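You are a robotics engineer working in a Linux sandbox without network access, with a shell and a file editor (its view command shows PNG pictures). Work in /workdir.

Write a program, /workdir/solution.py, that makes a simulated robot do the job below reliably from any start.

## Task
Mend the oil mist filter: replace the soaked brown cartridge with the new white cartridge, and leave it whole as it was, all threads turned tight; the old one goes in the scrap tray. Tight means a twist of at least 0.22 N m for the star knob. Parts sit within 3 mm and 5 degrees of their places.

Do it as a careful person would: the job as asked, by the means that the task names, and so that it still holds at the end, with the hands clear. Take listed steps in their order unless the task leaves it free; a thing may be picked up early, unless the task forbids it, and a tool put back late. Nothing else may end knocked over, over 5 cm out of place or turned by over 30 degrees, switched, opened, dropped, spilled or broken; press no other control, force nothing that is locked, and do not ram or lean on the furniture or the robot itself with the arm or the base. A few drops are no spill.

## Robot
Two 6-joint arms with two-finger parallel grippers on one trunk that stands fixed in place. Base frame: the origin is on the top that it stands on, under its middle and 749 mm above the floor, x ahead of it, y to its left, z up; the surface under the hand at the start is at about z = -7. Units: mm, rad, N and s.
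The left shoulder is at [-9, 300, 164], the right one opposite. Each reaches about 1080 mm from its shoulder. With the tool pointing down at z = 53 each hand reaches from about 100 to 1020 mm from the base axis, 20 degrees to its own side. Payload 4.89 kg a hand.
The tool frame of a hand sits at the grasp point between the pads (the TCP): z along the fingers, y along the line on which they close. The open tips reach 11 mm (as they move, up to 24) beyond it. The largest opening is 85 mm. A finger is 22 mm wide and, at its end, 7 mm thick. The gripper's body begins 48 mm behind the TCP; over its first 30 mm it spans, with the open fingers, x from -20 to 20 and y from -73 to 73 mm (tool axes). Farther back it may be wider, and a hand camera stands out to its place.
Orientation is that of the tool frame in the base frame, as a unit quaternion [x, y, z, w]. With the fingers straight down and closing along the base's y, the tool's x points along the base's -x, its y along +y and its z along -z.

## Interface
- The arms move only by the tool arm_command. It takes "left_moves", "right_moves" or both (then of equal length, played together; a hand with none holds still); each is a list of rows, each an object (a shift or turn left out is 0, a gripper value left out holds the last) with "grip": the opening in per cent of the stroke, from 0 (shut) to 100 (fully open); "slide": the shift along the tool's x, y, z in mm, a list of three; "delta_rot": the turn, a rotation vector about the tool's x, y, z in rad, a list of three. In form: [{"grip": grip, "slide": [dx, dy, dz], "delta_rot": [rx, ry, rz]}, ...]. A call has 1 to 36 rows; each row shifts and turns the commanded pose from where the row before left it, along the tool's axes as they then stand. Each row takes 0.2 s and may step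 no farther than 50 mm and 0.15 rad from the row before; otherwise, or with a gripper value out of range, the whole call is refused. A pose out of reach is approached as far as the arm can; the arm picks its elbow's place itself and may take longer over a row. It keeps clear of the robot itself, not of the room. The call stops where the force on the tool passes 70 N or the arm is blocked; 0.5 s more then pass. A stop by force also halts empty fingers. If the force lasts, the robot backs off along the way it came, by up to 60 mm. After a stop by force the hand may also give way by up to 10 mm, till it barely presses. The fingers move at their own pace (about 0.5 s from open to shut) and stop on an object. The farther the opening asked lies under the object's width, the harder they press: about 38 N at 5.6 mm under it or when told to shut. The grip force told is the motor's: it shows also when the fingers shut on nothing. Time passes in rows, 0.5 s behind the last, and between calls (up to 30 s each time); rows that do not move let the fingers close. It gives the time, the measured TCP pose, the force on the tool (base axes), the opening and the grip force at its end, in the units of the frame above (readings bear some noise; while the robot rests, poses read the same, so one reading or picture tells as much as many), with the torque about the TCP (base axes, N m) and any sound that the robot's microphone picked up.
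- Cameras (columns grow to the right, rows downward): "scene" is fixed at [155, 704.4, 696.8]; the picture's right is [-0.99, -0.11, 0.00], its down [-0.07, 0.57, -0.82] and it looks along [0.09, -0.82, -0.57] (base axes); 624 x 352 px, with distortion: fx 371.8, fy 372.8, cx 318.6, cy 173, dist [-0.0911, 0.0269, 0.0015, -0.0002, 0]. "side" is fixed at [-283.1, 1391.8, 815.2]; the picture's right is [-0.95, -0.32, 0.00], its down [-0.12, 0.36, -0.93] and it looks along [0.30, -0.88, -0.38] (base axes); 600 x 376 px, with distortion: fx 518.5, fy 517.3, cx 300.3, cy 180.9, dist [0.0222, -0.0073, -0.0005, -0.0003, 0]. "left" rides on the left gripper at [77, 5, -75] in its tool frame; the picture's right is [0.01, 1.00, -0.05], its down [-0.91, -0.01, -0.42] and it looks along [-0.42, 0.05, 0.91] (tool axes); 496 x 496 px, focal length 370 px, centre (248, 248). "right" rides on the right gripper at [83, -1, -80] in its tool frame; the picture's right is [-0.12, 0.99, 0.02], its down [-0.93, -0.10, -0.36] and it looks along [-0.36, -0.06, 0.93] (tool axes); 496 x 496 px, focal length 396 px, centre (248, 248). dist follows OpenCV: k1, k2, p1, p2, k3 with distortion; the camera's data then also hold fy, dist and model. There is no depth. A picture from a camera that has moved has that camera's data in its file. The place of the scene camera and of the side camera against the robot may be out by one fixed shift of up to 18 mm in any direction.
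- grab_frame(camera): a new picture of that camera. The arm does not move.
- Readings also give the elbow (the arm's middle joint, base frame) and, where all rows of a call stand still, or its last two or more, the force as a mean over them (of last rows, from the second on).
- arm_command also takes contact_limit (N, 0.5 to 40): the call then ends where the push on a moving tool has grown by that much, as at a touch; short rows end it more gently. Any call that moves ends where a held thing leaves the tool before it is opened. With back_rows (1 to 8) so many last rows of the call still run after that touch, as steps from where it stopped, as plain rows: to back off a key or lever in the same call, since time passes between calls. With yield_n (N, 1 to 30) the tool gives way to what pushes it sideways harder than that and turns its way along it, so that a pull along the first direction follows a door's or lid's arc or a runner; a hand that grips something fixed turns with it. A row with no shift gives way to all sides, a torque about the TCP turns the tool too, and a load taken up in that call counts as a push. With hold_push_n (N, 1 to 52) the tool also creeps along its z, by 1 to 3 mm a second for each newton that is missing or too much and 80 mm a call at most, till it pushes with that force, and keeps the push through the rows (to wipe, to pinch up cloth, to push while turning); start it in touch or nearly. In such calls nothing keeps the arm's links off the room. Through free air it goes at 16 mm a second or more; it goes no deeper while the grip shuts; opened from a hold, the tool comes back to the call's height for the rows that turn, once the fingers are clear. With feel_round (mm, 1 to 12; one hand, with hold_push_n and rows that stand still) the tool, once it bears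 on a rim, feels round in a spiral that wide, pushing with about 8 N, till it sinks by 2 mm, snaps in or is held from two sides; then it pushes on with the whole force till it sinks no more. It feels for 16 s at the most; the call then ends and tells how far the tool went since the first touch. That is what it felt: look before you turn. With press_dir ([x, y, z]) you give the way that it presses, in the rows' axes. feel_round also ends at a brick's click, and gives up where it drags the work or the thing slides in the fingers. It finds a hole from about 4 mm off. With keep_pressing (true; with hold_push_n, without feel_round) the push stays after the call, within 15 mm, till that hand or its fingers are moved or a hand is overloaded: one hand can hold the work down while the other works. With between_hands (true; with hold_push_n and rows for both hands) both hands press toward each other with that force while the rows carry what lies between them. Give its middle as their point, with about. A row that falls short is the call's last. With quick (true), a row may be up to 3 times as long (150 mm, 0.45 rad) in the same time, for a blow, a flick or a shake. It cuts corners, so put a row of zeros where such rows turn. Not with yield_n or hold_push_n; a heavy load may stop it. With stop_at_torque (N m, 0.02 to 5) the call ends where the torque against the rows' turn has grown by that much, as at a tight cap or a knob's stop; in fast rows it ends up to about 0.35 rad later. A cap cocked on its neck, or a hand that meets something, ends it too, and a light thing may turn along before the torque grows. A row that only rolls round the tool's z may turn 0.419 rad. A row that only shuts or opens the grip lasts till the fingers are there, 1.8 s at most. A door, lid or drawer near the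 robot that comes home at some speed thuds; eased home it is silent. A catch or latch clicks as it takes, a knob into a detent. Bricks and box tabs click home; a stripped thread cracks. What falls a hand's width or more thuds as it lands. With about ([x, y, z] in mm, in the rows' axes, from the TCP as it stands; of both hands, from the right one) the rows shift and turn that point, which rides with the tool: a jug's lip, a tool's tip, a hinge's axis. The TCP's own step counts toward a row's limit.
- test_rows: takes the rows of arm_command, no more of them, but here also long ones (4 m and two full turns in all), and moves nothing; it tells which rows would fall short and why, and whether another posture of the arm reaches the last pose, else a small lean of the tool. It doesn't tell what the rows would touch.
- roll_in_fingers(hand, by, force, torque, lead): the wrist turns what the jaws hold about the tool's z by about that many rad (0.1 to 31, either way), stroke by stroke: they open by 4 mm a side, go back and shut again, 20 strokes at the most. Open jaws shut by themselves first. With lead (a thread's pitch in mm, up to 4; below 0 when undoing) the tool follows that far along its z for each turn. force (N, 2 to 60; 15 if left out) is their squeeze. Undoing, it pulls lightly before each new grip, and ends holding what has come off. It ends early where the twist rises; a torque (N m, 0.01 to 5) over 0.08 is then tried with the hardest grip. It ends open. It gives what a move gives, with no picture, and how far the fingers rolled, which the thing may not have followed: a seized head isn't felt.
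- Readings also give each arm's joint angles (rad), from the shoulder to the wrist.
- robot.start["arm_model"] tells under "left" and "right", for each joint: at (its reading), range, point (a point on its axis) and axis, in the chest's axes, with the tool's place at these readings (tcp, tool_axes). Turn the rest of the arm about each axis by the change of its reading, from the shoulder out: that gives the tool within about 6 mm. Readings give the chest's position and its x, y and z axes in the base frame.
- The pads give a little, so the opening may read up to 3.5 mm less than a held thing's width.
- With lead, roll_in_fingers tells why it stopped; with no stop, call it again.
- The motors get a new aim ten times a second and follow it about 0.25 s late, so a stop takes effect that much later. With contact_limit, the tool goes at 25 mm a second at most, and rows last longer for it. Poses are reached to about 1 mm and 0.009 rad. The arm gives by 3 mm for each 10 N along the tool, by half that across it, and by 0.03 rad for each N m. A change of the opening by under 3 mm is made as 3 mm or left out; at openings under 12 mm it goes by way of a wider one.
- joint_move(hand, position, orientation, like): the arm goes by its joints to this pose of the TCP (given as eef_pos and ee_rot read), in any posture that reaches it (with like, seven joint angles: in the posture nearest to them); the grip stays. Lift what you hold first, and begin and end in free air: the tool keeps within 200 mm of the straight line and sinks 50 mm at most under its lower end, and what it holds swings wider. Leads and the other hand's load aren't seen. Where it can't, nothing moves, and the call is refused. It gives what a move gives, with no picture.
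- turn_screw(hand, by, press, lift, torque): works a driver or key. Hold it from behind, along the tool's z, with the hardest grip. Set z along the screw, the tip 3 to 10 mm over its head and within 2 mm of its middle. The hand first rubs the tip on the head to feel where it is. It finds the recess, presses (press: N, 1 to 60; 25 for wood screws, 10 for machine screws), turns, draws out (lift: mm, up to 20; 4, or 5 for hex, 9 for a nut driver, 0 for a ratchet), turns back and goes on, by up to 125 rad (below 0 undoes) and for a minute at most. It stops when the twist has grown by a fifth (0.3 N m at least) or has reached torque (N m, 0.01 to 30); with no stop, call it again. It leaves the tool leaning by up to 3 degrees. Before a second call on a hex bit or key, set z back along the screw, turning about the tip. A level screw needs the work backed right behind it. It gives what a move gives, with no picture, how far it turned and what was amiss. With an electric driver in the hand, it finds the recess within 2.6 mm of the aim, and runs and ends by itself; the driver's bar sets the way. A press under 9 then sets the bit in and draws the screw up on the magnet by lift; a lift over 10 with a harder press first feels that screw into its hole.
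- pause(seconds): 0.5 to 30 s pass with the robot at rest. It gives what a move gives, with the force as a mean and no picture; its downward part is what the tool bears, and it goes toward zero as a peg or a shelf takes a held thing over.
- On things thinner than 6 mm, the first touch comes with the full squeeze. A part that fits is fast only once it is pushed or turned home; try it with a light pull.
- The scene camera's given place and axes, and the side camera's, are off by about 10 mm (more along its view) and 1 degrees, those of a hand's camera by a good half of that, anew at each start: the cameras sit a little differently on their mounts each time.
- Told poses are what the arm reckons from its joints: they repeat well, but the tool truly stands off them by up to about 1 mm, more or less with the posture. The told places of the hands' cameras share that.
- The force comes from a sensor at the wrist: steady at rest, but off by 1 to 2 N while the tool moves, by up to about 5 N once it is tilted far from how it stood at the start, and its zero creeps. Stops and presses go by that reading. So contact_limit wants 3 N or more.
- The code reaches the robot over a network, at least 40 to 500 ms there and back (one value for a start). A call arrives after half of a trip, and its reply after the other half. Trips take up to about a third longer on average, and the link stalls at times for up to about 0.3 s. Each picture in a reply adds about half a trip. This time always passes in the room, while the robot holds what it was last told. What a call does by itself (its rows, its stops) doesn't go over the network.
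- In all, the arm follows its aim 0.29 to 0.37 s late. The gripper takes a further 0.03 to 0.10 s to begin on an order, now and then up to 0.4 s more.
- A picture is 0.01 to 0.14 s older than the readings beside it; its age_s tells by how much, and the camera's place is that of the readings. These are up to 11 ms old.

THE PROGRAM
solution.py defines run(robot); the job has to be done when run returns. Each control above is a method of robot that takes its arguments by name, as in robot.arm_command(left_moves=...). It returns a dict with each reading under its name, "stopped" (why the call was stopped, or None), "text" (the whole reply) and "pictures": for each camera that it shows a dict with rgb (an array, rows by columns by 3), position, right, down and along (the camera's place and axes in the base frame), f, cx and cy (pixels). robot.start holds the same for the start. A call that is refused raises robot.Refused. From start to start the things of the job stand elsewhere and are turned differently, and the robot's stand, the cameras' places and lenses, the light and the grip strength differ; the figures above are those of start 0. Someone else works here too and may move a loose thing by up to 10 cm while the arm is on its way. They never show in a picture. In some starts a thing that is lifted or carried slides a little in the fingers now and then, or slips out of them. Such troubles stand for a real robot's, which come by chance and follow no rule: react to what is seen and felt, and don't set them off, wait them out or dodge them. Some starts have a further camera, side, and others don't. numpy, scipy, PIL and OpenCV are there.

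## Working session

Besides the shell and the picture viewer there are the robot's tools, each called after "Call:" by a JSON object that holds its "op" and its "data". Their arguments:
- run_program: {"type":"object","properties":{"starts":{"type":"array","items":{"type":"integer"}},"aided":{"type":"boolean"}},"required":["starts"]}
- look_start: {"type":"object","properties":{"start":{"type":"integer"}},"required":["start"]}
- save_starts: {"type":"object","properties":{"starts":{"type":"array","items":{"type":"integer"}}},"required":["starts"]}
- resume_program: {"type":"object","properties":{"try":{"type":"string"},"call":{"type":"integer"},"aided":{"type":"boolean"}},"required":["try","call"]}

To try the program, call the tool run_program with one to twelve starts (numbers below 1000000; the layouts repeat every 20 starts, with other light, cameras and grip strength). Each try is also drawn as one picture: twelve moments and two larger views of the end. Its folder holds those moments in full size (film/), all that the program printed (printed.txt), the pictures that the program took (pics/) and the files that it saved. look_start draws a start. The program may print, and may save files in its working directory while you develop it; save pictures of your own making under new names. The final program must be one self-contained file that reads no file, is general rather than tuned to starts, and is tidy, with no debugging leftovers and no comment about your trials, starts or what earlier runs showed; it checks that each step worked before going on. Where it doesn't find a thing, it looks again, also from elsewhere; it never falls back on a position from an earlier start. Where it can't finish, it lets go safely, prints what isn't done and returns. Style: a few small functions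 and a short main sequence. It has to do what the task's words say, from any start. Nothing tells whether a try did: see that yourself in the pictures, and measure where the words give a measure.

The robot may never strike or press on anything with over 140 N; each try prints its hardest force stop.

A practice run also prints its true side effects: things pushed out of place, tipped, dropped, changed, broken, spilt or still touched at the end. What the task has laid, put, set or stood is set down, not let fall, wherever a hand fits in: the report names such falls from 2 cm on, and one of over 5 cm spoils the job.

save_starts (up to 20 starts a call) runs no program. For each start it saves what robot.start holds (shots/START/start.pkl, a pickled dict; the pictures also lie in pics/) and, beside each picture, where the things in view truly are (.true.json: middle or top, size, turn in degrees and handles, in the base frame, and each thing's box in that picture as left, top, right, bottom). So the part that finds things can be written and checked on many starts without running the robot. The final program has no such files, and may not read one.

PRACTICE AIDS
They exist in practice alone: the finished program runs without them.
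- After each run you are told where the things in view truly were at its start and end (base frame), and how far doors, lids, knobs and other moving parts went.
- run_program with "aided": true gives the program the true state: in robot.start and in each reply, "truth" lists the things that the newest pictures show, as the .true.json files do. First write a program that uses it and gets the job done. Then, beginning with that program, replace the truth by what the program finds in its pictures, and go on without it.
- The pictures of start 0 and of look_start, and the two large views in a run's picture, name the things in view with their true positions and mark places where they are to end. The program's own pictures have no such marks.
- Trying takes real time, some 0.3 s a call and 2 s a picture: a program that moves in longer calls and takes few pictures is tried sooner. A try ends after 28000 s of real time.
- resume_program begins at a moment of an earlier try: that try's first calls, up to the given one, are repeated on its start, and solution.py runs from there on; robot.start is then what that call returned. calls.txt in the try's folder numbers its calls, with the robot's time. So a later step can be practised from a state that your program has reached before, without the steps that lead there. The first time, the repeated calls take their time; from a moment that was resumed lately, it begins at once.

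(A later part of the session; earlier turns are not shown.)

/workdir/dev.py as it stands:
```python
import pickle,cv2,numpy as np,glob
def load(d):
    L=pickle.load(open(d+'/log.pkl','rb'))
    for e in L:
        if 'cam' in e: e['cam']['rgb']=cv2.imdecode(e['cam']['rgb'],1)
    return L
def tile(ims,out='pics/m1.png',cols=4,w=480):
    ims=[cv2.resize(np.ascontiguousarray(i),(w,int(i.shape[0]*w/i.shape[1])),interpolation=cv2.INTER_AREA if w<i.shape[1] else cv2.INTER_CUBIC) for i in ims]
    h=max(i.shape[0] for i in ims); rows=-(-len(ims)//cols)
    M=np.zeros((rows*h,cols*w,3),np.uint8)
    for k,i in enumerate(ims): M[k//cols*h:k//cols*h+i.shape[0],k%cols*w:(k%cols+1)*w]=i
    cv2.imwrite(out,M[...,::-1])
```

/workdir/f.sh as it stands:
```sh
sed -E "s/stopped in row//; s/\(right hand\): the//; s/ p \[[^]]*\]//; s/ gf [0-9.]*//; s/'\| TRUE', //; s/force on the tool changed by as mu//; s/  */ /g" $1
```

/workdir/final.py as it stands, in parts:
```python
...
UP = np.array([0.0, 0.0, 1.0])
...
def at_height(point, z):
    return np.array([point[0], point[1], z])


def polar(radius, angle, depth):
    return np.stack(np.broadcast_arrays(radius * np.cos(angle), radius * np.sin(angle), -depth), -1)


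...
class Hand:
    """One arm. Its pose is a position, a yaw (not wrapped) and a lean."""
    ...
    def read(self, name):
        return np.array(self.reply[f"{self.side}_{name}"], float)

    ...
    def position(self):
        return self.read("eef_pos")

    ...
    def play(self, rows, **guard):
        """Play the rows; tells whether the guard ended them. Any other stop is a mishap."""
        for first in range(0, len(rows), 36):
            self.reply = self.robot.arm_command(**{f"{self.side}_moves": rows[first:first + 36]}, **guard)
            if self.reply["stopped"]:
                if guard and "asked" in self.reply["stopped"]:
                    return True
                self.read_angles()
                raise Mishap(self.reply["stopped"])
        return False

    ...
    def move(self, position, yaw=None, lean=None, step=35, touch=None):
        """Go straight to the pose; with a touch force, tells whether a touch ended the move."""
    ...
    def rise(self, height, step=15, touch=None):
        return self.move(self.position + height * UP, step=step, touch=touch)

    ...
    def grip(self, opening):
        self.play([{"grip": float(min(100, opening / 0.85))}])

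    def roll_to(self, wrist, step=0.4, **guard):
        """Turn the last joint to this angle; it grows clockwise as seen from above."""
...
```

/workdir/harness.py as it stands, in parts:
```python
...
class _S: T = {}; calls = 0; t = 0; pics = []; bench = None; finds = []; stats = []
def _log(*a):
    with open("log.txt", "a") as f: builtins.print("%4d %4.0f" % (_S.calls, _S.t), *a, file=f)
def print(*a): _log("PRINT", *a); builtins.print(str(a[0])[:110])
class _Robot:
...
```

```bash
cd /workdir && grep -v "^.\{10\}   search star knob \[[0-9]*\] " runs/012_start2/log.txt | cut -c1-175 | sed -e 's/arm_command//' -e "s/stopped in row//" -e 's/(right hand)//' | head -150
```

```text
  29   60       [295.4, -78.4, 225.2] w 0.0 F [-0.9, 0.2, 1.2] Tz 0.02 [' 29 : the force on the tool changed by as much as was asked; the 
  30   62 CAL [-1.6 -5.4 -2. ] [-0.5 -0.   0.1] zoom 0.006 s 1.074 table -7.9 [294.8 -79.2 184.3] true s 1.082 table -10.0
  38   74    search new cartridge [12, 13, 14] 0.42 [ 302.1 -229.4   63.4] tilt 1.6 err [-0.1  0.7 -2.1] tilt 0
  47   92    near new cartridge [15, 16] 0.86 [ 301.5 -229.    65.5] tilt 0.1 err [-0.5 -0.1 -0.1] tilt 0
  47   92 FOUND new cartridge [ 301.5 -229.    65.5] seat 
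  57  108    near star knob [17, 18] 0.79 [294.8 -79.1 201.8] tilt 0.3 err [-0.1 -0.1 -0.1] tilt 0
  57  108 FOUND star knob [294.8 -79.1 201.8] seat [0.  0.1 0.3]
  58  108   choose star knob [294.9 -79.1 198.8] yaw 0.34 lean 0.00
  61  114    near star knob [19] 0.75 [295.4 -79.  201.3] tilt 1.4 err [ 0.6 -0.2 -0.6] tilt 0
  61  114    near star knob [17, 18, 19] 0.78 [294.9 -79.2 201.9] tilt 0.6 err [ 0.1 -0.2 -0. ] tilt 0
  66  122     settle [ 0.6  0.2 -0.4]
  78  143     thread True [295.4 -79.2 200.5] [-1.3 -0.8  1.7]
  84  156     thread True [295.  -79.2 201.2] [ 1.1  2.6 -2. ]
  90  169     thread True [294.7 -79.2 202.2] [-0.2  1.3 -0.4]
  96  183     thread True [295.  -79.1 203.5] [ 0.2  0.6 -1.8]
 101  195     thread False [294.9 -79.1 206.7] [ 0.   0.4 -0.2]
 102  197 PICKED star knob w 42.4 [ 0.5 -0.  -2.6] [-0.5  0.4 -1. ]
 103  197   choose star knob [ 155.4 -149.6   40.3] yaw 0.75 lean 0.00
 107  206    near star knob [20] 0.61 [ 158.6 -149.2   42.1] tilt 1.1 err [ 0.8  0.9 -0.8] tilt 1
 107  206    near star knob [20] 0.63 [ 158.8 -149.    41.8] tilt 1.0 err [ 1.   1.1 -1.1] tilt 1
 107  206   inhand [ 0.5 -0.  -2.6] [ -0.3   0.  -57.3] believed err [-0.3 -0.5  0.2] tilt 1
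 108  211       [158.5, -149.3, 14.1] w 42.4 F [-0.2, 0.4, -0.3] Tz 0.01 [' 15 : the force on the tool changed by as much as was asked; th
 121  232    near star knob [21, 22] 0.79 [ 158.9 -149.3   16.4] tilt 0.4 err [ 0.  -0.3  0.5] tilt 0
 121  232 FOUND star knob [ 158.9 -149.3   16.4] seat [-136.   -70.2 -185.5]
 132  250    near hood [23, 24] 0.64 [295.4 -79.2 172.7] tilt 1.1 err [-0.7 -0.6 -0.5] tilt 0
 132  250 FOUND hood [295.4 -79.2 172.7] seat [ 0.6  0.  -2. ]
 133  250   choose hood [294.9 -79.4 144.8] yaw 2.74 lean 0.01
 136  256    near hood [25] 0.69 [294.4 -78.9 172.9] tilt 0.8 err [ 0.1 -0.3 -0.3] tilt 0
 136  256    near hood [23, 24, 25] 0.63 [294.5 -79.1 173. ] tilt 0.7 err [ 0.2 -0.5 -0.2] tilt 0
 141  263     settle [0.5 0.  0.5]
 148  281 PICKED hood w 82.0 [ -0.4   0.  -27.6] [-0.2 -0.1 -1.4]
 149  281   choose hood [205.  50. 112.] yaw 1.00 lean 0.01
 153  290    near hood [26] 0.19 [206.5  48.5 139.8] tilt 0.5 err [-0.5 -0.9 -0.4] tilt 1
 153  290    near hood [26] 0.21 [209.8  49.8 119.1] tilt 2.5 err [  3.3   2.4 -21. ] tilt 1
 153  290   inhand [ -0.4   0.  -27.6] [ -0.8   0.  -57.3] believed err [ 0.1 -0.2 -0.4] tilt 1
 154  295       [207.9, 50.0, 85.8] w 82.0 F [-0.3, 0.6, -1.5] Tz 0.02 [' 16 : the force on the tool changed by as much as was asked; the 
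 167  315    near hood [27, 28] 0.73 [208.6  50.7 112.9] tilt 1.1 err [-1.5 -0.5 -0.3] tilt 0
 167  315 FOUND hood [208.6  50.7 112.9] seat [-85.9 129.8 -60. ]
 177  333    near retainer [29, 30] 0.68 [295.  -79.  145.4] tilt 0.3 err [-0.1 -0.  -0.3] tilt 0
 177  333 FOUND retainer [295.  -79.  145.4] seat [ 0.1  0.2 -1.4]
 178  333   choose retainer [295.  -79.  154.8] yaw 0.94 lean -0.00
 181  338    near retainer [31] 0.63 [294.9 -79.  145. ] tilt 0.5 err [-0.1 -0.  -0.6] tilt 0
 181  338    near retainer [29, 30, 31] 0.65 [294.9 -79.1 145.3] tilt 0.3 err [-0.1 -0.  -0.4] tilt 0
 186  346     settle [ 0.5 -0.1  0. ]
 190  354 PICKED retainer w 23.6 [-0.2 -0.   9.2] [ 0.   0.2 -0.5]
 191  354   choose retainer [ 409.8 -195.    45.6] yaw 0.24 lean -0.00
 195  362    near retainer [32] 0.47 [ 411.9 -193.9   35.9] tilt 1.6 err [ 0.8  0.3 -0.8] tilt 1
 195  362    near retainer [32] 0.48 [ 412.1 -193.9   35.7] tilt 2.7 err [ 0.9  0.5 -0.9] tilt 1
 195  362   inhand [-0.2 -0.   9.2] [  0.2   0.  -57.3] believed err [ 0.5 -0.1  0.1] tilt 1
 196  366       [412.0, -194.1, 18.5] w 23.6 F [-0.2, 0.8, 0.3] Tz 0.02 [' 16 : the force on the tool changed by as much as was asked; the
 209  386    near retainer [33, 34] 0.76 [ 412.2 -194.4    9.9] tilt 0.3 err [ 0.2 -0.4  0.2] tilt 0
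 209  386 FOUND retainer [ 412.2 -194.4    9.9] seat [ 117.2 -115.4 -135.4]
 220  404    near old cartridge [35, 36] 0.74 [294.7 -79.  125.7] tilt 0.8 err [-0.1  0.5  0.1] tilt 0
 220  404 FOUND old cartridge [294.7 -79.  125.7] seat [-0.1  0.2 -1.7]
 221  404   choose old cartridge [294.7 -78.9 116. ] yaw 0.64 lean -0.59
 224  410    near old cartridge [37] 0.70 [294.5 -79.  126. ] tilt 0.3 err [-0.3 -0.   0.4] tilt 0
 224  410    near old cartridge [35, 36, 37] 0.71 [294.6 -79.  125.7] tilt 0.3 err [-0.2  0.1  0.1] tilt 0
 228  418     settle [ 0.1  0.1 -0.5]
 230  427 PICKED old cartridge w 55.6 [ 5.7  0.  -8.2] [0.7 2.8 0.3]
 231  427     test right hand would fall short: row 5, 6 (row 5: the arm would meet the other arm; short by 23.0 mm and 0.0 rad; another posture of the arm reaches the l
 232  427   choose old cartridge [108.4 209.6  86.3] yaw 0.38 lean -0.59
 236  436    near old cartridge [38] 0.42 [110.3 208.6  93.7] tilt 0.2 err [ 0.2 -0.3 -2.9] tilt 0
 236  436    near old cartridge [38] 0.42 [110.4 208.6  93.7] tilt 0.2 err [ 0.3 -0.2 -2.9] tilt 0
 236  436   inhand [ 4.7 -0.  -5.9] [ 31.2  -0.  -48. ] believed err [ 0.2 -0.1 -2.9] tilt 0
 237  436   choose old cartridge [108.8 210.   88.8] yaw 0.68 lean -0.58
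 239  443       [109.4, 210.2, 59.1] w 55.6 F [0.5, 2.5, 2.9] Tz 0.18 [' 18 : the force on the tool changed by as much as was asked; the c
 252  462    near old cartridge [39, 40] 0.86 [109.4 210.   68.8] tilt 0.4 err [ 0.4  0.2 -0.8] tilt 0
 252  462 FOUND old cartridge [109.4 210.   68.8] seat [-185.2  289.   -56.9]
 263  483    near new cartridge [41, 42] 0.88 [ 301.2 -229.    65.1] tilt 0.1 err [-0.8 -0.  -0.5] tilt 0
 263  483 FOUND new cartridge [ 301.2 -229.    65.1] seat [   6.6 -150.   -60.6]
 264  483   choose new cartridge [ 301.2 -229.    55.4] yaw 0.22 lean -0.60
 267  488    near new cartridge [43] 1.01 [ 301.6 -229.3   64.3] tilt 1.8 err [ 0.8 -0.3 -1.2] tilt 0
 267  488    near new cartridge [41, 42, 43] 0.89 [ 301.5 -229.2   64.9] tilt 0.2 err [-0.6 -0.2 -0.7] tilt 0
 273  499     settle [ 1.  -0.3 -0.2]
 275  502 PICKED new cartridge w 54.8 [ 5.7 -0.  -8. ] [0.4 2.3 0. ]
 276  502   choose new cartridge [294.8 -78.9 267.7] yaw 0.64 lean -0.60
 280  509    near new cartridge [44] 0.45 [294.  -79.7 277.6] tilt 0.7 err [ 0.3 -0.1 -1. ] tilt 0
 280  509    near new cartridge [44] 0.46 [294.  -79.6 277.8] tilt 0.8 err [ 0.3 -0.  -0.8] tilt 0
 280  509   inhand [ 5.7 -0.  -8. ] [ 32.4   0.  -47.3] believed err [ 1.1  0.9 -0.8] tilt 0
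 282  524       [295.6, -79.0, 125.1] w 54.8 F [1.1, 3.4, 0.3] Tz 0.19 [' 23 : the force on the tool changed by as much as was asked; the 
 283  524    near new cartridge [45] 0.49 [294.4 -79.8 135.1] tilt 0.4 err [-0.3  0.3 -0.5] tilt 0
 283  524    near new cartridge [45] 0.47 [294.4 -79.8 135.1] tilt 0.5 err [-0.4  0.4 -0.5] tilt 0
 283  524   inhand [ 5.7 -0.  -8. ] [ 32.4   0.  -47.3] believed err [ 0.7  1.  -0.7] tilt 0
 288  531     settle [ 0.2 -0.3  0.5]
 289  533       [295.1, -77.8, 115.5] w 54.8 F [1.2, 2.9, 3.0] Tz 0.18 [' 8 : the force on the tool changed by as much as was asked; the c
 289  533 ONROD new cartridge [ 0.2  1.  -0.4]
 302  554    near new cartridge [46, 47] 0.75 [294.1 -78.6 125.6] tilt 0.2 err [0.3 0.4 0. ] tilt 0
 302  554 FOUND new cartridge [294.1 -78.6 125.6] seat [-0.5  0.4 -0.1]
 311  570    near retainer [48, 49] 0.75 [ 412.2 -194.5   10.5] tilt 0.8 err [ 0.2 -0.4  0.8] tilt 0
 311  570 FOUND retainer [ 412.2 -194.5   10.5] seat [ 117.2 -115.5 -134.8]
 312  570   choose retainer [ 412.2 -194.5   19.9] yaw -0.36 lean -0.00
 315  577    near retainer [50] 0.71 [ 412.2 -194.6    9.3] tilt 0.5 err [ 0.1 -0.5 -0.4] tilt 0
 315  577    near retainer [48, 49, 50] 0.72 [ 412.3 -194.5    9.7] tilt 0.9 err [ 0.1 -0.4  0. ] tilt 0
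 320  584     settle [ 0.2 -0.5  0.2]
 325  592     settle [-0.5 -0.1  0.2]
 327  595 PICKED retainer w 23.2 [-0.4  0.   9.7] [-0.2  0.9 -1.6]
 328  595   choose retainer [294.7 -79.3 231.4] yaw 0.64 lean -0.00
 332  603    near retainer [51] 0.62 [295.1 -78.9 221. ] tilt 1.2 err [-0.  -0.1 -0.7] tilt 1
 332  603    near retainer [51] 0.63 [295.1 -78.8 220.9] tilt 1.9 err [ 0.  -0.1 -0.8] tilt 1
 332  603   inhand [-0.8  0.  10.6] [ -2.1   0.  -57.3] believed err [ 0.1 -0.2 -0.8] tilt 1
 333  603   choose retainer [294.  -79.7 232.2] yaw 0.64 lean 0.04
 336  614       [294.4, -79.5, 156.0] w 23.2 F [-1.3, 0.2, 0.2] Tz 0.01 [' 33 : the force on the tool changed by as much as was asked; the
 336  614 ONROD retainer [0.5 0.2 0.2]
 349  634    near retainer [52, 53] 0.67 [295.4 -79.3 145.7] tilt 0.6 err [ 0.3 -0.2  0.1] tilt 0
 349  634 FOUND retainer [295.4 -79.3 145.7] seat [ 0.4 -0.2  0.5]
 358  649    near hood [54, 55] 0.72 [208.7  50.7 112.8] tilt 1.3 err [-1.7 -0.3 -0.4] tilt 0
 358  649 FOUND hood [208.7  50.7 112.8] seat [-85.8 129.7 -60.2]
 359  649   choose hood [208.1  50.7  84.8] yaw 0.99 lean -0.01
 362  655    near hood [56] 0.79 [208.9  50.9 112.5] tilt 0.8 err [-0.6 -0.8 -0.7] tilt 0
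 362  655    near hood [54, 55, 56] 0.74 [208.7  50.8 112.7] tilt 0.9 err [-0.8 -1.  -0.5] tilt 0
 367  662     settle [ 0.5  0.4 -0.3]
 370  670 PICKED hood w 82.0 [ -0.2  -0.  -27.7] [ 0.1  0.7 -1.2]
 371  670   choose hood [294.1 -79.4 297.1] yaw 0.64 lean -0.01
 375  677    near hood [57] 0.30 [316.8 -63.8 275.6] tilt 23.9 err [  2.4   1.  -44.4] tilt 0
 375  677    near hood [57] 0.26 [296.4 -75.7 297.7] tilt 2.1 err [  0.3   2.4 -27.5] tilt 0
 375  677   inhand [-27.   -0.   21.1] [-23.   -0.  -52.5] believed err [  2.5   0.9 -44.4] tilt 0
 376  677   choose hood [267.9 -98.8 333.2] yaw 0.64 lean 0.41
 385  699       [269.3, -99.0, 228.4] w 82.0 F [-1.4, -0.5, -1.2] Tz -0.02 [' 8 : the force on the tool changed by as much as was asked; t
 386  699    near hood [58] 0.29 [295.4 -85.1 218.8] tilt 7.3 err [ 10.6  -0.3 -39.9] tilt 24
 386  699    near hood [58] 0.31 [302.2 -81.6 214.5] tilt 7.7 err [ 19.1   1.9 -44.2] tilt 24
 386  699   inhand [-27.9  -0.   27.8] [-29.3   0.  -49.1] believed err [ 13.4   9.6 -44.2] tilt 24
 388  702     settle [ 0.  -0.1 -0.5]
 389  707 ONROD hood [ 3.4  3.  -5.8]
 401  726    near hood [59, 60] 0.59 [ 261.9 -103.1  192. ] tilt 24.0 err [ 0.6 -0.1  0.1] tilt 23
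 401  726 FOUND hood [ 261.9 -103.1  192. ] seat [-32.6 -24.   19.1]
 402  726   choose hood [274.2 -94.7 158.7] yaw 0.59 lean 0.10
 410  739     settle [ 0.7 -0.2  0.6]
 415  750     settle [0.1 0.3 0.3]
 417  753 PICKED hood w 82.0 [ 11.6   0.  -34.5] [-0.5  0.1 -2.3]
 418  753   choose hood [180.1  35.1 103.1] yaw 1.02 lean -0.32
 422  761    near hood [61] 0.21 [183.7  36.4 137.2] tilt 2.8 err [ 0.4 -0.6 -2. ] tilt 2
 422  761    near hood [61] 0.21 [183.7  36.3 137.4] tilt 2.7 err [ 0.7 -0.7 -1.8] tilt 2
 422  761   inhand [ 11.6   0.  -34.5] [ 18.   -0.  -54.4] believed err [1.7 1.1 0.3] tilt 2
 423  766       [182.3, 35.3, 77.8] w 82.0 F [0.5, 1.8, 0.5] Tz 0.04 [' 15 : the force on the tool changed by as much as was asked; the co
 436  787    near hood [62, 63] 0.73 [178.8  32.9 112.4] tilt 1.0 err [-0.7 -1.  -0.8] tilt 0
 436  787 FOUND hood [178.8  32.9 112.4] seat [-115.7  112.   -60.6]
 437  787   choose hood [178.6  32.5  84.4] yaw 1.02 lean -0.02
 440  793    near hood [64] 0.80 [179.4  33.  112.2] tilt 0.8 err [ 0.1 -0.8 -1. ] tilt 0
 440  793    near hood [62, 63, 64] 0.74 [179.1  32.9 112.5] tilt 0.9 err [-0.4 -0.9 -0.7] tilt 0
 445  800     settle [ 0.1 -0.4  0.1]
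 450  809     settle [-0.3  0.4  0.3]
 452  813 PICKED hood w 82.0 [ -0.   -0.  -27.5] [ 0.1  0.5 -1.6]
 453  813   choose hood [294.1 -79.4 297.2] yaw 0.64 lean -0.02
 457  820    near hood [65] 0.20 [293.2 -80.5 321.3] tilt 1.5 err [ 0.8 -0.8 -3.9] tilt 0
 457  820    near hood [65] 0.25 [297.  -73.7 297.6] tilt 2.9 err [  0.9   4.  -27.6] tilt 0
 457  820   inhand [ -0.   -0.  -27.5] [  1.    0.  -57.3] believed err [ 1.2  0.9 -0.2] tilt 0
 459  832       [294.4, -80.4, 177.2] w 82.0 F [0.2, 2.8, 0.4] Tz 0.02 [' 15 : the force on the tool changed by as much as was asked; the 
 460  832    near hood [66] 0.19 [294.2 -80.7 204.5] tilt 1.5 err [ 1.3  0.5 -0.6] tilt 0
 460  832    near hood [66] 0.27 [294.  -77.7 177.4] tilt 3.5 err [  3.8   2.3 -27.7] tilt 0
 460  832   inhand [ -0.   -0.  -27.5] [  1.    0.  -57.3] believed err [ 1.3 -0.  -0.5] tilt 0
```

```bash
cd /workdir && cat > lg.sh <<'EOF'
#!/bin/bash
# lg.sh run from to [grep -v pattern]
awk -v a=$2 -v b=$3 '$1>=a && $1<=b' runs/$1/log.txt | grep -v "${4:-XXXX}" | sed -e 's/arm_command//' -e "s/stopped in row//" -e 's/(right hand)//' -e 's/the force on the tool changed by as much.*/TOUCH/' -e 's/  */ /g' -e 's/\[ /[/g' | cut -c1-170
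EOF
chmod +x lg.sh; ./lg.sh 012_start2 461 999 "near\|settle" | head -70; cat > pv.py <<'EOF'
import sys,pickle,cv2,numpy as np
from dev import tile
D=pickle.load(open('runs/%s/log.pkl'%sys.argv[1],'rb')); ids=[int(a) for a in sys.argv[2:]]
ims=[cv2.putText(cv2.imdecode(D['pics'][i]['cam']['rgb'],1),str(i),(5,30),0,1,(255,255,255),2) for i in ids]
tile(ims,cols=min(len(ims),5),w=360 if len(ims)>3 else 496)
EOF
python pv.py 012_start2 26 57 58 38 45
```

```text
 466 841 [294.0, -79.3, 177.1] w 82.0 F [-0.4, 0.6, -2.0] Tz 0.0 [' 4 : TOUCH
 467 841 inhand [-0. -0. -27.5] [1. 0. -57.3] believed err [0.9 0.1 -0.6] tilt 0
 473 850 [294.0, -80.0, 177.2] w 82.0 F [-0.2, 0.5, -1.0] Tz 0.01 [' 4 : TOUCH
 474 850 inhand [-0. -0. -27.5] [1. 0. -57.3] believed err [0.9 0.4 -0.5] tilt 0
 477 855 [294.8, -78.2, 176.8] w 82.0 F [-0.8, 0.6, -1.0] Tz 0.01 [' 4 : TOUCH
 478 855 inhand [-0. -0. -27.5] [1. 0. -57.3] believed err [0.7 0.2 0.1] tilt 0
 484 863 [292.4, -79.6, 178.1] w 82.0 F [-0.4, 0.6, -0.6] Tz 0.01 [' 3 : TOUCH
 485 863 inhand [-0. -0. -27.5] [1. 0. -57.3] believed err [1.3 0.8 -0.6] tilt 0
 491 872 [295.1, -80.3, 177.6] w 82.0 F [-0.8, 0.9, -0.9] Tz 0.01 [' 4 : TOUCH
 492 872 inhand [-0. -0. -27.5] [1. 0. -57.3] believed err [1. 0.1 -0.1] tilt 0
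 495 877 [293.8, -78.1, 177.2] w 82.0 F [1.7, -0.1, 0.4] Tz 0.01 [' 4 : TOUCH
 496 877 inhand [-0. -0. -27.5] [1. 0. -57.3] believed err [0.7 0.3 -0.5] tilt 0
 502 886 [293.7, -81.2, 177.6] w 82.0 F [-0.5, 0.8, 0.3] Tz 0.02 [' 3 : TOUCH
 503 886 inhand [-0. -0. -27.5] [1. 0. -57.3] believed err [0.6 0.2 -1.1] tilt 0
 509 894 [295.6, -78.2, 177.1] w 82.0 F [0.0, 0.7, -1.3] Tz 0.0 [' 4 : TOUCH
 510 894 inhand [-0. -0. -27.5] [1. 0. -57.3] believed err [0.5 0.2 -0.6] tilt 0
 515 902 [292.1, -78.4, 177.7] w 82.0 F [-1.2, 0.7, 1.0] Tz 0.01 [' 3 : TOUCH
 516 902 inhand [-0. -0. -27.5] [1. 0. -57.3] believed err [1. -0. -1.] tilt 1
 519 907 [295.0, -81.3, 177.8] w 82.0 F [-0.3, 0.7, -0.6] Tz 0.02 [' 4 : TOUCH
 520 907 inhand [-0. -0. -27.5] [1. 0. -57.3] believed err [0.9 0.1 -0.9] tilt 1
 526 916 [294.7, -76.7, 177.7] w 82.0 F [-0.3, 0.5, 0.8] Tz 0.02 [' 3 : TOUCH
 527 916 inhand [-0. -0. -27.5] [1. 0. -57.3] believed err [0.6 0.7 -1. ] tilt 1
 530 920 [292.2, -80.5, 177.7] w 82.0 F [0.2, 0.4, -1.0] Tz 0.02 [' 4 : TOUCH
 531 920 inhand [-0. -0. -27.5] [1. 0. -57.3] believed err [1.1 0.9 -1. ] tilt 1
 537 929 [295.5, -79.6, 176.5] w 82.0 F [-1.3, 1.0, -0.9] Tz 0.02 [' 4 : TOUCH
 538 929 inhand [-0. -0. -27.5] [1. 0. -57.3] believed err [0.4 -0.2 -1.2] tilt 1
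 544 938 [292.5, -76.8, 178.0] w 82.0 F [0.2, 0.0, -0.8] Tz 0.01 [' 3 : TOUCH
 545 938 inhand [-0. -0. -27.5] [1. 0. -57.3] believed err [1.4 0.6 -0.7] tilt 1
 548 943 [294.0, -82.2, 177.5] w 82.0 F [-0.3, 0.8, -1.3] Tz 0.01 [' 4 : TOUCH
 549 943 inhand [-0. -0. -27.5] [1. 0. -57.3] believed err [0.9 0.2 -1.2] tilt 1
 555 952 [295.8, -77.9, 177.3] w 82.0 F [-0.2, 0.9, 0.1] Tz 0.01 [' 4 : TOUCH
 556 952 inhand [-0. -0. -27.5] [1. 0. -57.3] believed err [0.7 0.5 -0.4] tilt 1
 560 958 [291.2, -78.9, 177.9] w 82.0 F [-0.3, 1.3, -0.2] Tz 0.02 [' 3 : TOUCH
 561 958 inhand [-0. -0. -27.5] [1. 0. -57.3] believed err [0.1 -0.5 -0.8] tilt 1
 566 965 [295.8, -81.3, 177.5] w 82.0 F [-0.5, 0.0, -0.1] Tz 0.02 [' 3 : TOUCH
 567 965 inhand [-36.5 -0. 41.2] [-28.8 0. -49.3] believed err [4.5 2.4 -61.4] tilt 1
 567 965 ONROD hood [30.6 19.3 -36.8]
 578 983 search hood [85, 86] 0.71 [296.3 -84.4 204.8] tilt 6.6 err [0.3 -0.7 -0. ] tilt 7
 578 983 FOUND hood [296.3 -84.4 204.8] seat [1.8 -5.4 31.8]
 579 983 choose hood [295.4 -81.4 177.1] yaw 1.86 lean 0.12
 595 1017 PICKED hood w 81.6 [0.3 -0. -27.7] [-0.6 1.3 -1.1]
 596 1017 choose hood [294.8 -78.9 297. ] yaw 0.64 lean 0.00
 600 1023 inhand [0.3 -0. -27.7] [-0.2 -0. -57.3] believed err [-0.1 -0.6 -0.8] tilt 1
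 606 1041 [295.5, -78.7, 176.4] w 81.6 F [-1.2, 1.2, -1.8] Tz 0.01 [' 14 : TOUCH
 607 1041 inhand [0.3 -0. -27.7] [-0.2 -0. -57.3] believed err [-0.5 0. -0.1] tilt 1
 613 1052 [295.3, -78.4, 151.7] w 81.6 F [-1.0, 1.3, -0.2] Tz 0.01 [' 14 : TOUCH
 614 1052 inhand [0.3 -0. -27.7] [-0.2 -0. -57.3] believed err [0.3 -0.7 0.2] tilt 1
 620 1060 [294.9, -79.3, 153.2] w 81.6 F [0.1, 4.3, -2.7] Tz 0.03 [' 3 : TOUCH
 621 1060 inhand [-13.8 -0. -3.2] [-16.8 -0. -54.7] believed err [-2.8 -1.8 -22.1] tilt 0
 621 1060 ONROD hood [11.4 8.1 -16.5]
 633 1080 FOUND hood [295.3 -79.3 172.9] seat [0.8 -0.3 -0.1]
 643 1098 FOUND star knob [158.9 -149.6 16.9] seat [-136.1 -70.4 -185. ]
 644 1098 choose star knob [159. -149.6 14.1] yaw 0.74 lean 0.03
 658 1122 PICKED star knob w 42.4 [-0.1 -0. -2.9] [-0.6 1. -0.1]
 659 1122 choose star knob [294.5 -79.1 225.2] yaw 0.64 lean 0.03
 663 1129 inhand [-0.1 -0. -2.9] [-1.5 0. -57.3] believed err [0. -0.3 -0.7] tilt 0
 668 1138 [294.8, -79.0, 203.7] w 42.4 F [-0.7, 0.7, 1.3] Tz 0.02 [' 10 : TOUCH
 668 1138 ONROD star knob [0.3 0.1 -3.5]
 673 1152 thread True [294.7 -79. 201.7] [-1.1 0.6 -5.5]
 703 1241 [294.9, -79.0, 197.4] w 42.8 F [0.4, 1.0, 0.8] Tz -0.19 [' 20 : the torque grew by the amount asked; the commanded pose is now the m']
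 704 1254 roll_in_fingers [295.0, -79.1, 197.5] w 62.4 F [-0.3, 0.4, 0.5] Tz 0.01 ['fingers rolled: 0.0', 'strokes: 2', 'stopped: the twist at the wrist rose to the torqu
 708 1259 TIGHT True [0.3 -0.3 1. ]
 721 1276 FOUND star knob [294.7 -78.9 199.5] seat [-0.2 0.3 -2.4]
 721 1276 PRINT The filter is mended and the old cartridge is in the tray.
 721 1276 END cpu 63 pics 100
```

View /workdir/pics/m1.png

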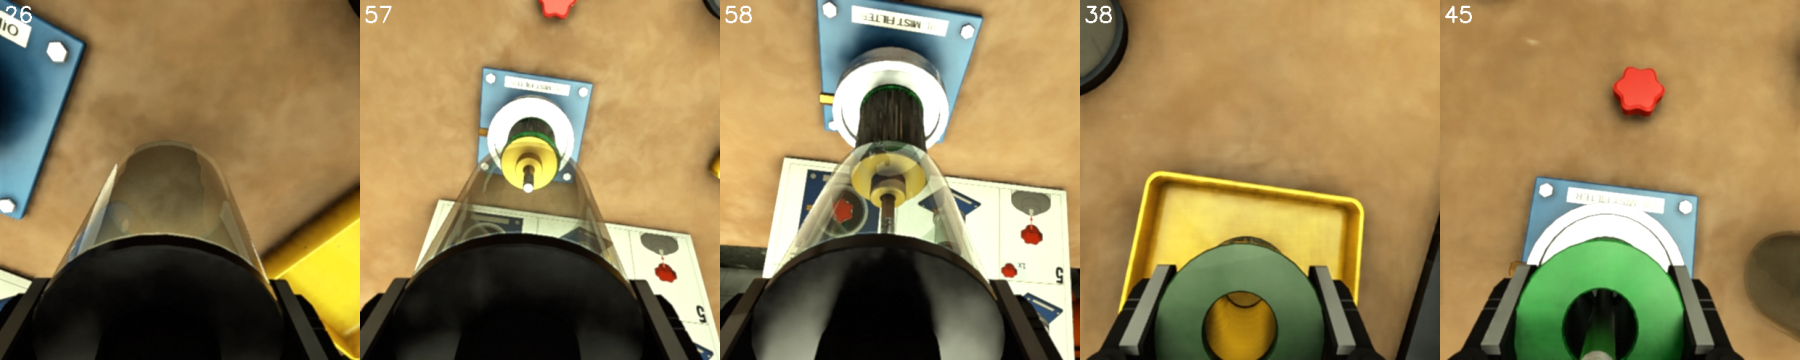

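```bash
cd /workdir && sed -n '279,280p;331,333p;456,457p' runs/012_start2/calls.txt | cut -c1-100; python - <<'EOF'
import json,glob
o=[]
for st in range(40):
    for f in glob.glob('/workdir/shots/%d/**/*.true.json'%st,recursive=True):
        T=json.load(open(f)); T=T if isinstance(T,list) else T.get('things',T)
        h=[t for t in T if t['name']=='filter hood']
        if h: o.append(h[0]['size'][0]); break
print(o)
EOF
cat > exp1.py <<'EOF'
def run(robot):
    r=_Robot(robot)
    if 'right_eef_pos' not in r.start: r.start=dict(r.pause(seconds=0.5))
    r.start['arm_model']={'right':{'point':[[60,-420,0]]}}
    h=Hand(r,'right'); p0=h.position; h.lean=round(h.lean,1)
    w=h.read('width')
    for k,(rad,a) in enumerate(((1.2,0),(1.2,2),(2,4),(3,1),(4,3))):
        p=p0+polar(rad,a,0); h.move(p); e=[h.position-p]
        for i in range(3): h.move(p,step=10); e.append(h.position-p)
        h.rise(-170,step=4,touch=4); z=h.position[2]; t=h.reply['t']
        h.reply=r.arm_command(right_moves=[{'slide':[0,0,0]}]*3,hold_push_n=8,feel_round=5,press_dir=(-UP@h.axes).tolist())
        builtins.print(rad,'touch %.1f'%(z-p0[2]),'->',h.position-p0,'dt %.0f'%(h.reply['t']-t),h.read('ft_force'),[l[:140] for l in h.reply['text'].split('\n') if not l.startswith(('left','right','chest','t:'))], h.reply['stopped'] and h.reply['stopped'][:30])
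        _log('settle',np.round(e,1).tolist()); _log(h.reply['text'])
        h.rise(-80,step=3,touch=6); builtins.print('   end',h.position-p0,h.read('width'))
        h.move(at_height(h.position,p0[2]),step=5)
EOF
cat final.py harness.py exp1.py > solution.py
```

```text
279 509.4 s arm_command
280 509.6 s grab_frame
331 602.6 s arm_command
332 602.9 s grab_frame
333 603.7 s test_rows
456 819.6 s arm_command
457 819.8 s grab_frame
[80.0, 80.0, 82.0, 79.0, 72.0, 73.0, 76.0, 71.0, 79.0, 82.0, 76.0, 71.0, 81.0, 72.0, 73.0, 73.0, 81.0, 71.0, 81.0, 74.0, 80.0, 80.0, 82.0, 79.0, 72.0, 73.0, 76.0, 71.0, 79.0, 82.0, 76.0, 71.0, 81.0, 72.0, 73.0, 73.0, 81.0, 71.0, 81.0, 74.0]
```

Call:
{"op": "resume_program", "data": {"try": "012_start2", "call": 331}}

```text
start 2: the program ran to its end; ended at 718 s after 40 calls; force stops 0; side effects: mist retainer is still touched; picture: runs/013_start2/film.png
truly, at the start (base frame, mm): white cartridge middle [302.0, -229.0, 28.0], turned -166.0 degrees; brass retainer middle [295.0, -79.0, 136.0], turned -60.0 degrees; filter hood middle [295.0, -79.0, 112.0], turned -60.0 degrees; star knob middle [295.0, -79.0, 189.0], turned 128.0 degrees; soaked brown cartridge middle [295.0, -79.0, 88.0], turned -60.0 degrees; mist scrap top [110.0, 208.0, -6.0], turned -75.0 degrees; leaflet middle [448.0, 95.0, 115.0], turned -61.0 degrees
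truly, at the end (base frame, mm): white cartridge middle [295.0, -79.0, 88.0], turned -142.0 degrees; brass retainer middle [295.0, -79.0, 212.0], turned -39.0 degrees; filter hood middle [209.0, 51.0, 52.0], turned -159.0 degrees; star knob middle [159.0, -149.0, 3.0], turned 33.0 degrees; soaked brown cartridge middle [109.0, 210.0, 32.0], turned -58.0 degrees; mist scrap top [110.0, 208.0, -6.0], turned -75.0 degrees; leaflet middle [448.0, 95.0, 115.0], turned -61.0 degrees; scrap tray middle [110.0, 208.0, 5.0], turned -75.0 degrees
1.2 touch -27.8 -> [ -0.1   1.  -76.6] dt 11 [0.7 0.5 1.1] ['the right tool went since the first touch: [-1.1, 0.7, -0.3]', 'stopped in row 3 (right hand): it sank and bears again, or is held from two sides; the commanded pose is now the measured one'] stopped in row 3 (right hand):
   end [ -0.1   1.  -76.6] 22.8
1.2 touch -32.8 -> [  1.2   0.7 -77.3] dt 10 [-0.1  0.6  0.3] ['the right tool went since the first touch: [1.0, -0.3, -0.7]', 'stopped in row 3 (right hand): it sank and bears again, or is held from two sides; the commanded pose is now the measured one'] stopped in row 3 (right hand):
   end [  1.2   0.7 -77.3] 22.8
2 touch -21.1 -> [  0.3   0.9 -77.4] dt 8 [-0.9  0.4  0.7] ['the right tool went since the first touch: [1.3, 2.1, -56.2]', 'stopped in row 3 (right hand): it sank and bears again, or is held from two sides; the commanded pose is now the measured one'] stopped in row 3 (right hand):
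   end [  0.3   1.  -77.4] 22.8
3 touch -22.0 -> [  0.6   1.2 -77.3] dt 6 [-0.8  1.2  1.1] ['the right tool went since the first touch: [-0.6, -0.7, -55.2]', 'stopped in row 3 (right hand): it sank and bears again, or is held from two sides; the commanded pose is now the measured one'] stopped in row 3 (right hand):
   end [  0.7   1.2 -77.3] 22.8
4 touch -21.3 -> [  0.3   1.3 -77.5] dt 14 [-0.7  0.8  1.4] ['the right tool went since the first touch: [5.2, 0.3, -56.2]', 'stopped in row 3 (right hand): it sank and bears again, or is held from two sides; the commanded pose is now the measured one'] stopped in row 3 (right hand):
   end [  0.3   1.3 -77.5] 22.8
```

```bash
cd /workdir && grep settle runs/013_start2/log.txt
```

```text
   6  621 settle [[-0.1, -0.1, -0.5], [0.8, -0.3, 0.3], [-0.2, 0.2, -0.3], [-0.2, 0.2, -0.3]]
  14  645 settle [[0.2, -0.2, -0.2], [0.5, 0.5, 0.4], [-0.6, -0.4, -0.1], [0.4, 0.4, 0.1]]
  22  666 settle [[0.6, 0.4, 0.5], [0.4, 0.3, 0.0], [-0.9, -0.4, -0.4], [0.3, 0.4, 0.0]]
  30  685 settle [[0.1, -0.6, 0.1], [0.3, 0.4, -0.3], [0.1, 0.3, 0.3], [0.1, -0.6, 0.0]]
  38  712 settle [[0.9, -0.3, 0.7], [0.3, 0.0, 0.0], [0.4, 0.0, 0.0], [-0.9, 0.3, -0.5]]
```

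Call:
{"op": "resume_program", "data": {"try": "012_start2", "call": 456}}

```text
start 2: the program ran to its end; ended at 957 s after 40 calls; force stops 0; side effects: mist hood is still touched; picture: runs/014_start2/film.png
truly, at the start (base frame, mm): white cartridge middle [302.0, -229.0, 28.0], turned -166.0 degrees; brass retainer middle [295.0, -79.0, 136.0], turned -60.0 degrees; filter hood middle [295.0, -79.0, 112.0], turned -60.0 degrees; star knob middle [295.0, -79.0, 189.0], turned 128.0 degrees; soaked brown cartridge middle [295.0, -79.0, 88.0], turned -60.0 degrees; mist scrap top [110.0, 208.0, -6.0], turned -75.0 degrees; leaflet middle [448.0, 95.0, 115.0], turned -61.0 degrees
truly, at the end (base frame, mm): white cartridge middle [296.0, -79.0, 88.0], turned -144.0 degrees; brass retainer middle [295.0, -79.0, 136.0], turned -41.0 degrees; filter hood middle [295.0, -78.0, 263.0], turned -178.0 degrees; star knob middle [159.0, -149.0, 3.0], turned 33.0 degrees; soaked brown cartridge middle [109.0, 210.0, 32.0], turned -58.0 degrees; mist scrap top [110.0, 208.0, -6.0], turned -75.0 degrees; leaflet middle [448.0, 95.0, 115.0], turned -61.0 degrees
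1.2 touch -119.6 -> [   1.3    0.9 -152.2] dt 6 [-0.3 -0.3  1.8] ['the right tool went since the first touch: [-0.3, 2.1, -32.6]', 'stopped in row 3 (right hand): it sank and bears again, or is held from two sides; the commanded pose is now the measured one'] stopped in row 3 (right hand):
   end [   1.3    1.  -152.3] 82.0
1.2 touch -120.0 -> [   0.7    1.3 -152.4] dt 6 [-0.6  1.1  1.7] ['the right tool went since the first touch: [1.6, 1.8, -32.5]', 'stopped in row 3 (right hand): it sank and bears again, or is held from two sides; the commanded pose is now the measured one'] stopped in row 3 (right hand):
   end [   0.8    1.4 -152.4] 82.0
2 touch -119.9 -> [   0.5    1.5 -152.4] dt 7 [-0.7  1.1  0.8] ['the right tool went since the first touch: [2.1, 3.2, -32.6]', 'stopped in row 3 (right hand): it sank and bears again, or is held from two sides; the commanded pose is now the measured one'] stopped in row 3 (right hand):
   end [   0.7    1.5 -152.4] 82.0
3 touch -121.0 -> [   0.4    0.5 -153. ] dt 7 [0.3 1.5 0.4] ['the right tool went since the first touch: [-1.0, -0.7, -0.2]', 'stopped in row 3 (right hand): it sank and bears again, or is held from two sides; the commanded pose is now the measured one'] stopped in row 3 (right hand):
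   end [   0.5    0.5 -153.1] 82.0
4 touch -120.3 -> [   0.6    1.2 -153.1] dt 7 [-1.1  0.   2.2] ['the right tool went since the first touch: [3.8, 1.1, -32.6]', 'stopped in row 3 (right hand): it sank and bears again, or is held from two sides; the commanded pose is now the measured one'] stopped in row 3 (right hand):
   end [   0.8    1.3 -153.1] 82.0
```

```bash
cd /workdir && cat > exp2.py <<'EOF'
def run(robot):
    r=_Robot(robot)
    if 'right_eef_pos' not in r.start: r.start=dict(r.pause(seconds=0.5))
    r.start['arm_model']={'right':{'point':[[60,-420,0]]}}
    h=Hand(r,'right')
    def show(tag):
        T=[]
        for i in range(6): h.play([{'slide':[0,0,0]}]); T.append(float(h.read('wrist_torque')[2]))
        _log(tag,'q7 %.0f'%np.degrees(h.read('joint angles')[6]),'knob',_S.T['star knob']['yaw'],'mean %.2f'%np.mean(T),T,h.read('grip_force'))
    r.grab_frame(camera='right')
    h.roll_to(0.4,step=0.2); show('pre')
    for i in range(30):
        h.play([{'delta_rot':[0,0,0.05]}]); show('on')
    h.grip(60); h.grip(0)
    for i in range(14):
        h.play([{'delta_rot':[0,0,-0.05]}]); show('off')
EOF
cat final.py harness.py exp2.py > solution.py
```

```text
(no output)
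```

Call:
{"op": "resume_program", "data": {"try": "012_start2", "call": 702, "aided": true}}

```text
start 2: the program ran to its end; ended at 1583 s after 318 calls; force stops 0; side effects: mist knob is still touched; picture: runs/015_start2/film.png
truly, at the start (base frame, mm): white cartridge middle [302.0, -229.0, 28.0], turned -166.0 degrees; brass retainer middle [295.0, -79.0, 136.0], turned -60.0 degrees; filter hood middle [295.0, -79.0, 112.0], turned -60.0 degrees; star knob middle [295.0, -79.0, 189.0], turned 128.0 degrees; soaked brown cartridge middle [295.0, -79.0, 88.0], turned -60.0 degrees; mist scrap top [110.0, 208.0, -6.0], turned -75.0 degrees; leaflet middle [448.0, 95.0, 115.0], turned -61.0 degrees
truly, at the end (base frame, mm): white cartridge middle [296.0, -79.0, 88.0], turned -144.0 degrees; brass retainer middle [295.0, -79.0, 136.0], turned -41.0 degrees; filter hood middle [295.0, -79.0, 112.0], turned 114.0 degrees; star knob middle [295.0, -79.0, 187.0], turned -170.0 degrees; soaked brown cartridge middle [109.0, 210.0, 32.0], turned -58.0 degrees; mist scrap top [110.0, 208.0, -6.0], turned -75.0 degrees; leaflet middle [448.0, 95.0, 115.0], turned -61.0 degrees; scrap tray middle [110.0, 208.0, 5.0], turned -75.0 degrees
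```

```bash
cd /workdir && cut -c11-120 runs/015_start2/log.txt
```

```text
pre q7 23 knob -143.0 mean 0.03 [0.03, 0.01, 0.02, 0.04, 0.03, 0.05] 35.6
on q7 26 knob -146.0 mean 0.04 [0.04, 0.04, 0.04, 0.04, 0.04, 0.03] 35.1
on q7 29 knob -149.0 mean 0.05 [0.04, 0.05, 0.05, 0.05, 0.05, 0.05] 35.3
on q7 32 knob -152.0 mean 0.04 [0.03, 0.05, 0.05, 0.03, 0.05, 0.03] 35.1
on q7 35 knob -155.0 mean 0.05 [0.05, 0.05, 0.06, 0.05, 0.06, 0.05] 35.4
on q7 38 knob -158.0 mean 0.05 [0.03, 0.05, 0.06, 0.06, 0.06, 0.06] 35.2
on q7 41 knob -161.0 mean 0.04 [0.08, 0.01, -0.01, 0.01, 0.08, 0.07] 34.9
on q7 43 knob -164.0 mean 0.04 [0.08, 0.12, 0.07, 0.11, -0.07, -0.08] 34.9
on q7 45 knob -168.0 mean 0.13 [0.22, -0.03, -0.01, 0.15, 0.18, 0.27] 34.3
on q7 48 knob -171.0 mean 0.15 [0.12, 0.0, 0.32, 0.34, 0.04, 0.1] 34.1
on q7 51 knob -174.0 mean 0.26 [0.13, 0.31, 0.34, 0.26, 0.31, 0.19] 34.3
on q7 54 knob -176.0 mean 0.31 [0.18, 0.18, 0.27, 0.44, 0.41, 0.37] 34.4
on q7 57 knob -178.0 mean 0.29 [0.49, 0.18, 0.27, 0.15, 0.37, 0.26] 34.9
on q7 60 knob 180.0 mean 0.32 [0.52, 0.18, 0.27, 0.34, 0.3, 0.3] 36.0
on q7 63 knob 178.0 mean 0.26 [0.49, 0.28, 0.31, 0.05, 0.35, 0.07] 35.5
on q7 66 knob 177.0 mean 0.21 [0.34, 0.2, 0.26, 0.08, 0.05, 0.31] 35.5
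on q7 69 knob 177.0 mean 0.21 [0.52, 0.14, 0.3, 0.3, 0.03, -0.04] 36.0
on q7 72 knob 177.0 mean 0.15 [0.39, 0.29, 0.0, 0.11, -0.03, 0.15] 35.3
on q7 74 knob 177.0 mean 0.10 [0.28, 0.25, -0.02, 0.18, 0.04, -0.15] 36.3
on q7 78 knob 177.0 mean 0.03 [0.39, -0.02, -0.13, 0.1, -0.02, -0.16] 35.8
on q7 81 knob 177.0 mean -0.05 [0.28, 0.16, -0.22, -0.21, -0.01, -0.33] 33.9
on q7 83 knob 177.0 mean -0.03 [0.13, 0.0, -0.1, -0.1, -0.14, 0.02] 33.1
on q7 86 knob 177.0 mean 0.21 [0.33, 0.27, 0.2, 0.19, 0.18, 0.1] 32.1
on q7 88 knob 176.0 mean 0.42 [0.52, 0.56, 0.5, 0.27, 0.37, 0.27] 33.9
on q7 91 knob 175.0 mean 0.45 [0.83, 0.47, 0.26, 0.36, 0.42, 0.38] 34.3
on q7 94 knob 173.0 mean 0.46 [0.77, 0.46, 0.33, 0.33, 0.44, 0.44] 34.7
on q7 97 knob 173.0 mean 0.36 [0.53, 0.58, 0.29, 0.21, 0.21, 0.34] 35.5
on q7 100 knob 173.0 mean 0.36 [0.6, 0.55, 0.26, 0.37, 0.19, 0.22] 35.9
on q7 103 knob 172.0 mean 0.21 [0.43, 0.44, 0.26, 0.01, -0.03, 0.14] 35.9
on q7 106 knob 172.0 mean 0.21 [0.57, 0.29, 0.26, 0.21, -0.04, -0.01] 36.0
on q7 109 knob 172.0 mean 0.16 [0.27, 0.29, 0.17, 0.19, 0.0, 0.06] 36.0
off q7 106 knob 172.0 mean -0.23 [-0.5, -0.46, -0.51, 0.01, 0.03, 0.07] 35.9
off q7 103 knob 173.0 mean -0.10 [-0.51, -0.15, -0.11, -0.08, 0.09, 0.18] 35.7
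off q7 100 knob 173.0 mean 0.05 [-0.24, -0.05, 0.1, 0.18, 0.15, 0.15] 35.6
off q7 97 knob 173.0 mean 0.06 [-0.24, -0.01, 0.02, 0.0, 0.28, 0.29] 34.7
off q7 94 knob 174.0 mean 0.06 [-0.13, -0.04, 0.07, 0.04, 0.2, 0.24] 34.1
off q7 91 knob 174.0 mean 0.29 [0.08, 0.16, 0.33, 0.39, 0.37, 0.39] 32.6
off q7 89 knob 174.0 mean -0.04 [-0.23, -0.14, -0.01, 0.0, 0.08, 0.05] 32.0
off q7 87 knob 174.0 mean -0.22 [-0.38, -0.32, -0.17, -0.13, -0.11, -0.23] 31.8
off q7 83 knob 176.0 mean -0.35 [-0.46, -0.43, -0.27, -0.34, -0.31, -0.31] 32.4
off q7 81 knob 178.0 mean -0.27 [-0.62, -0.22, -0.13, -0.29, -0.17, -0.17] 32.9
off q7 78 knob -180.0 mean -0.32 [-0.66, -0.46, -0.16, -0.24, -0.26, -0.14] 33.1
off q7 75 knob -177.0 mean -0.25 [-0.17, -0.14, -0.41, -0.13, -0.29, -0.38] 33.2
off q7 72 knob -174.0 mean -0.31 [-0.39, -0.21, -0.29, -0.28, -0.36, -0.33] 32.8
off q7 69 knob -170.0 mean -0.13 [-0.23, -0.27, -0.26, -0.11, 0.1, 0.0] 32.3
```

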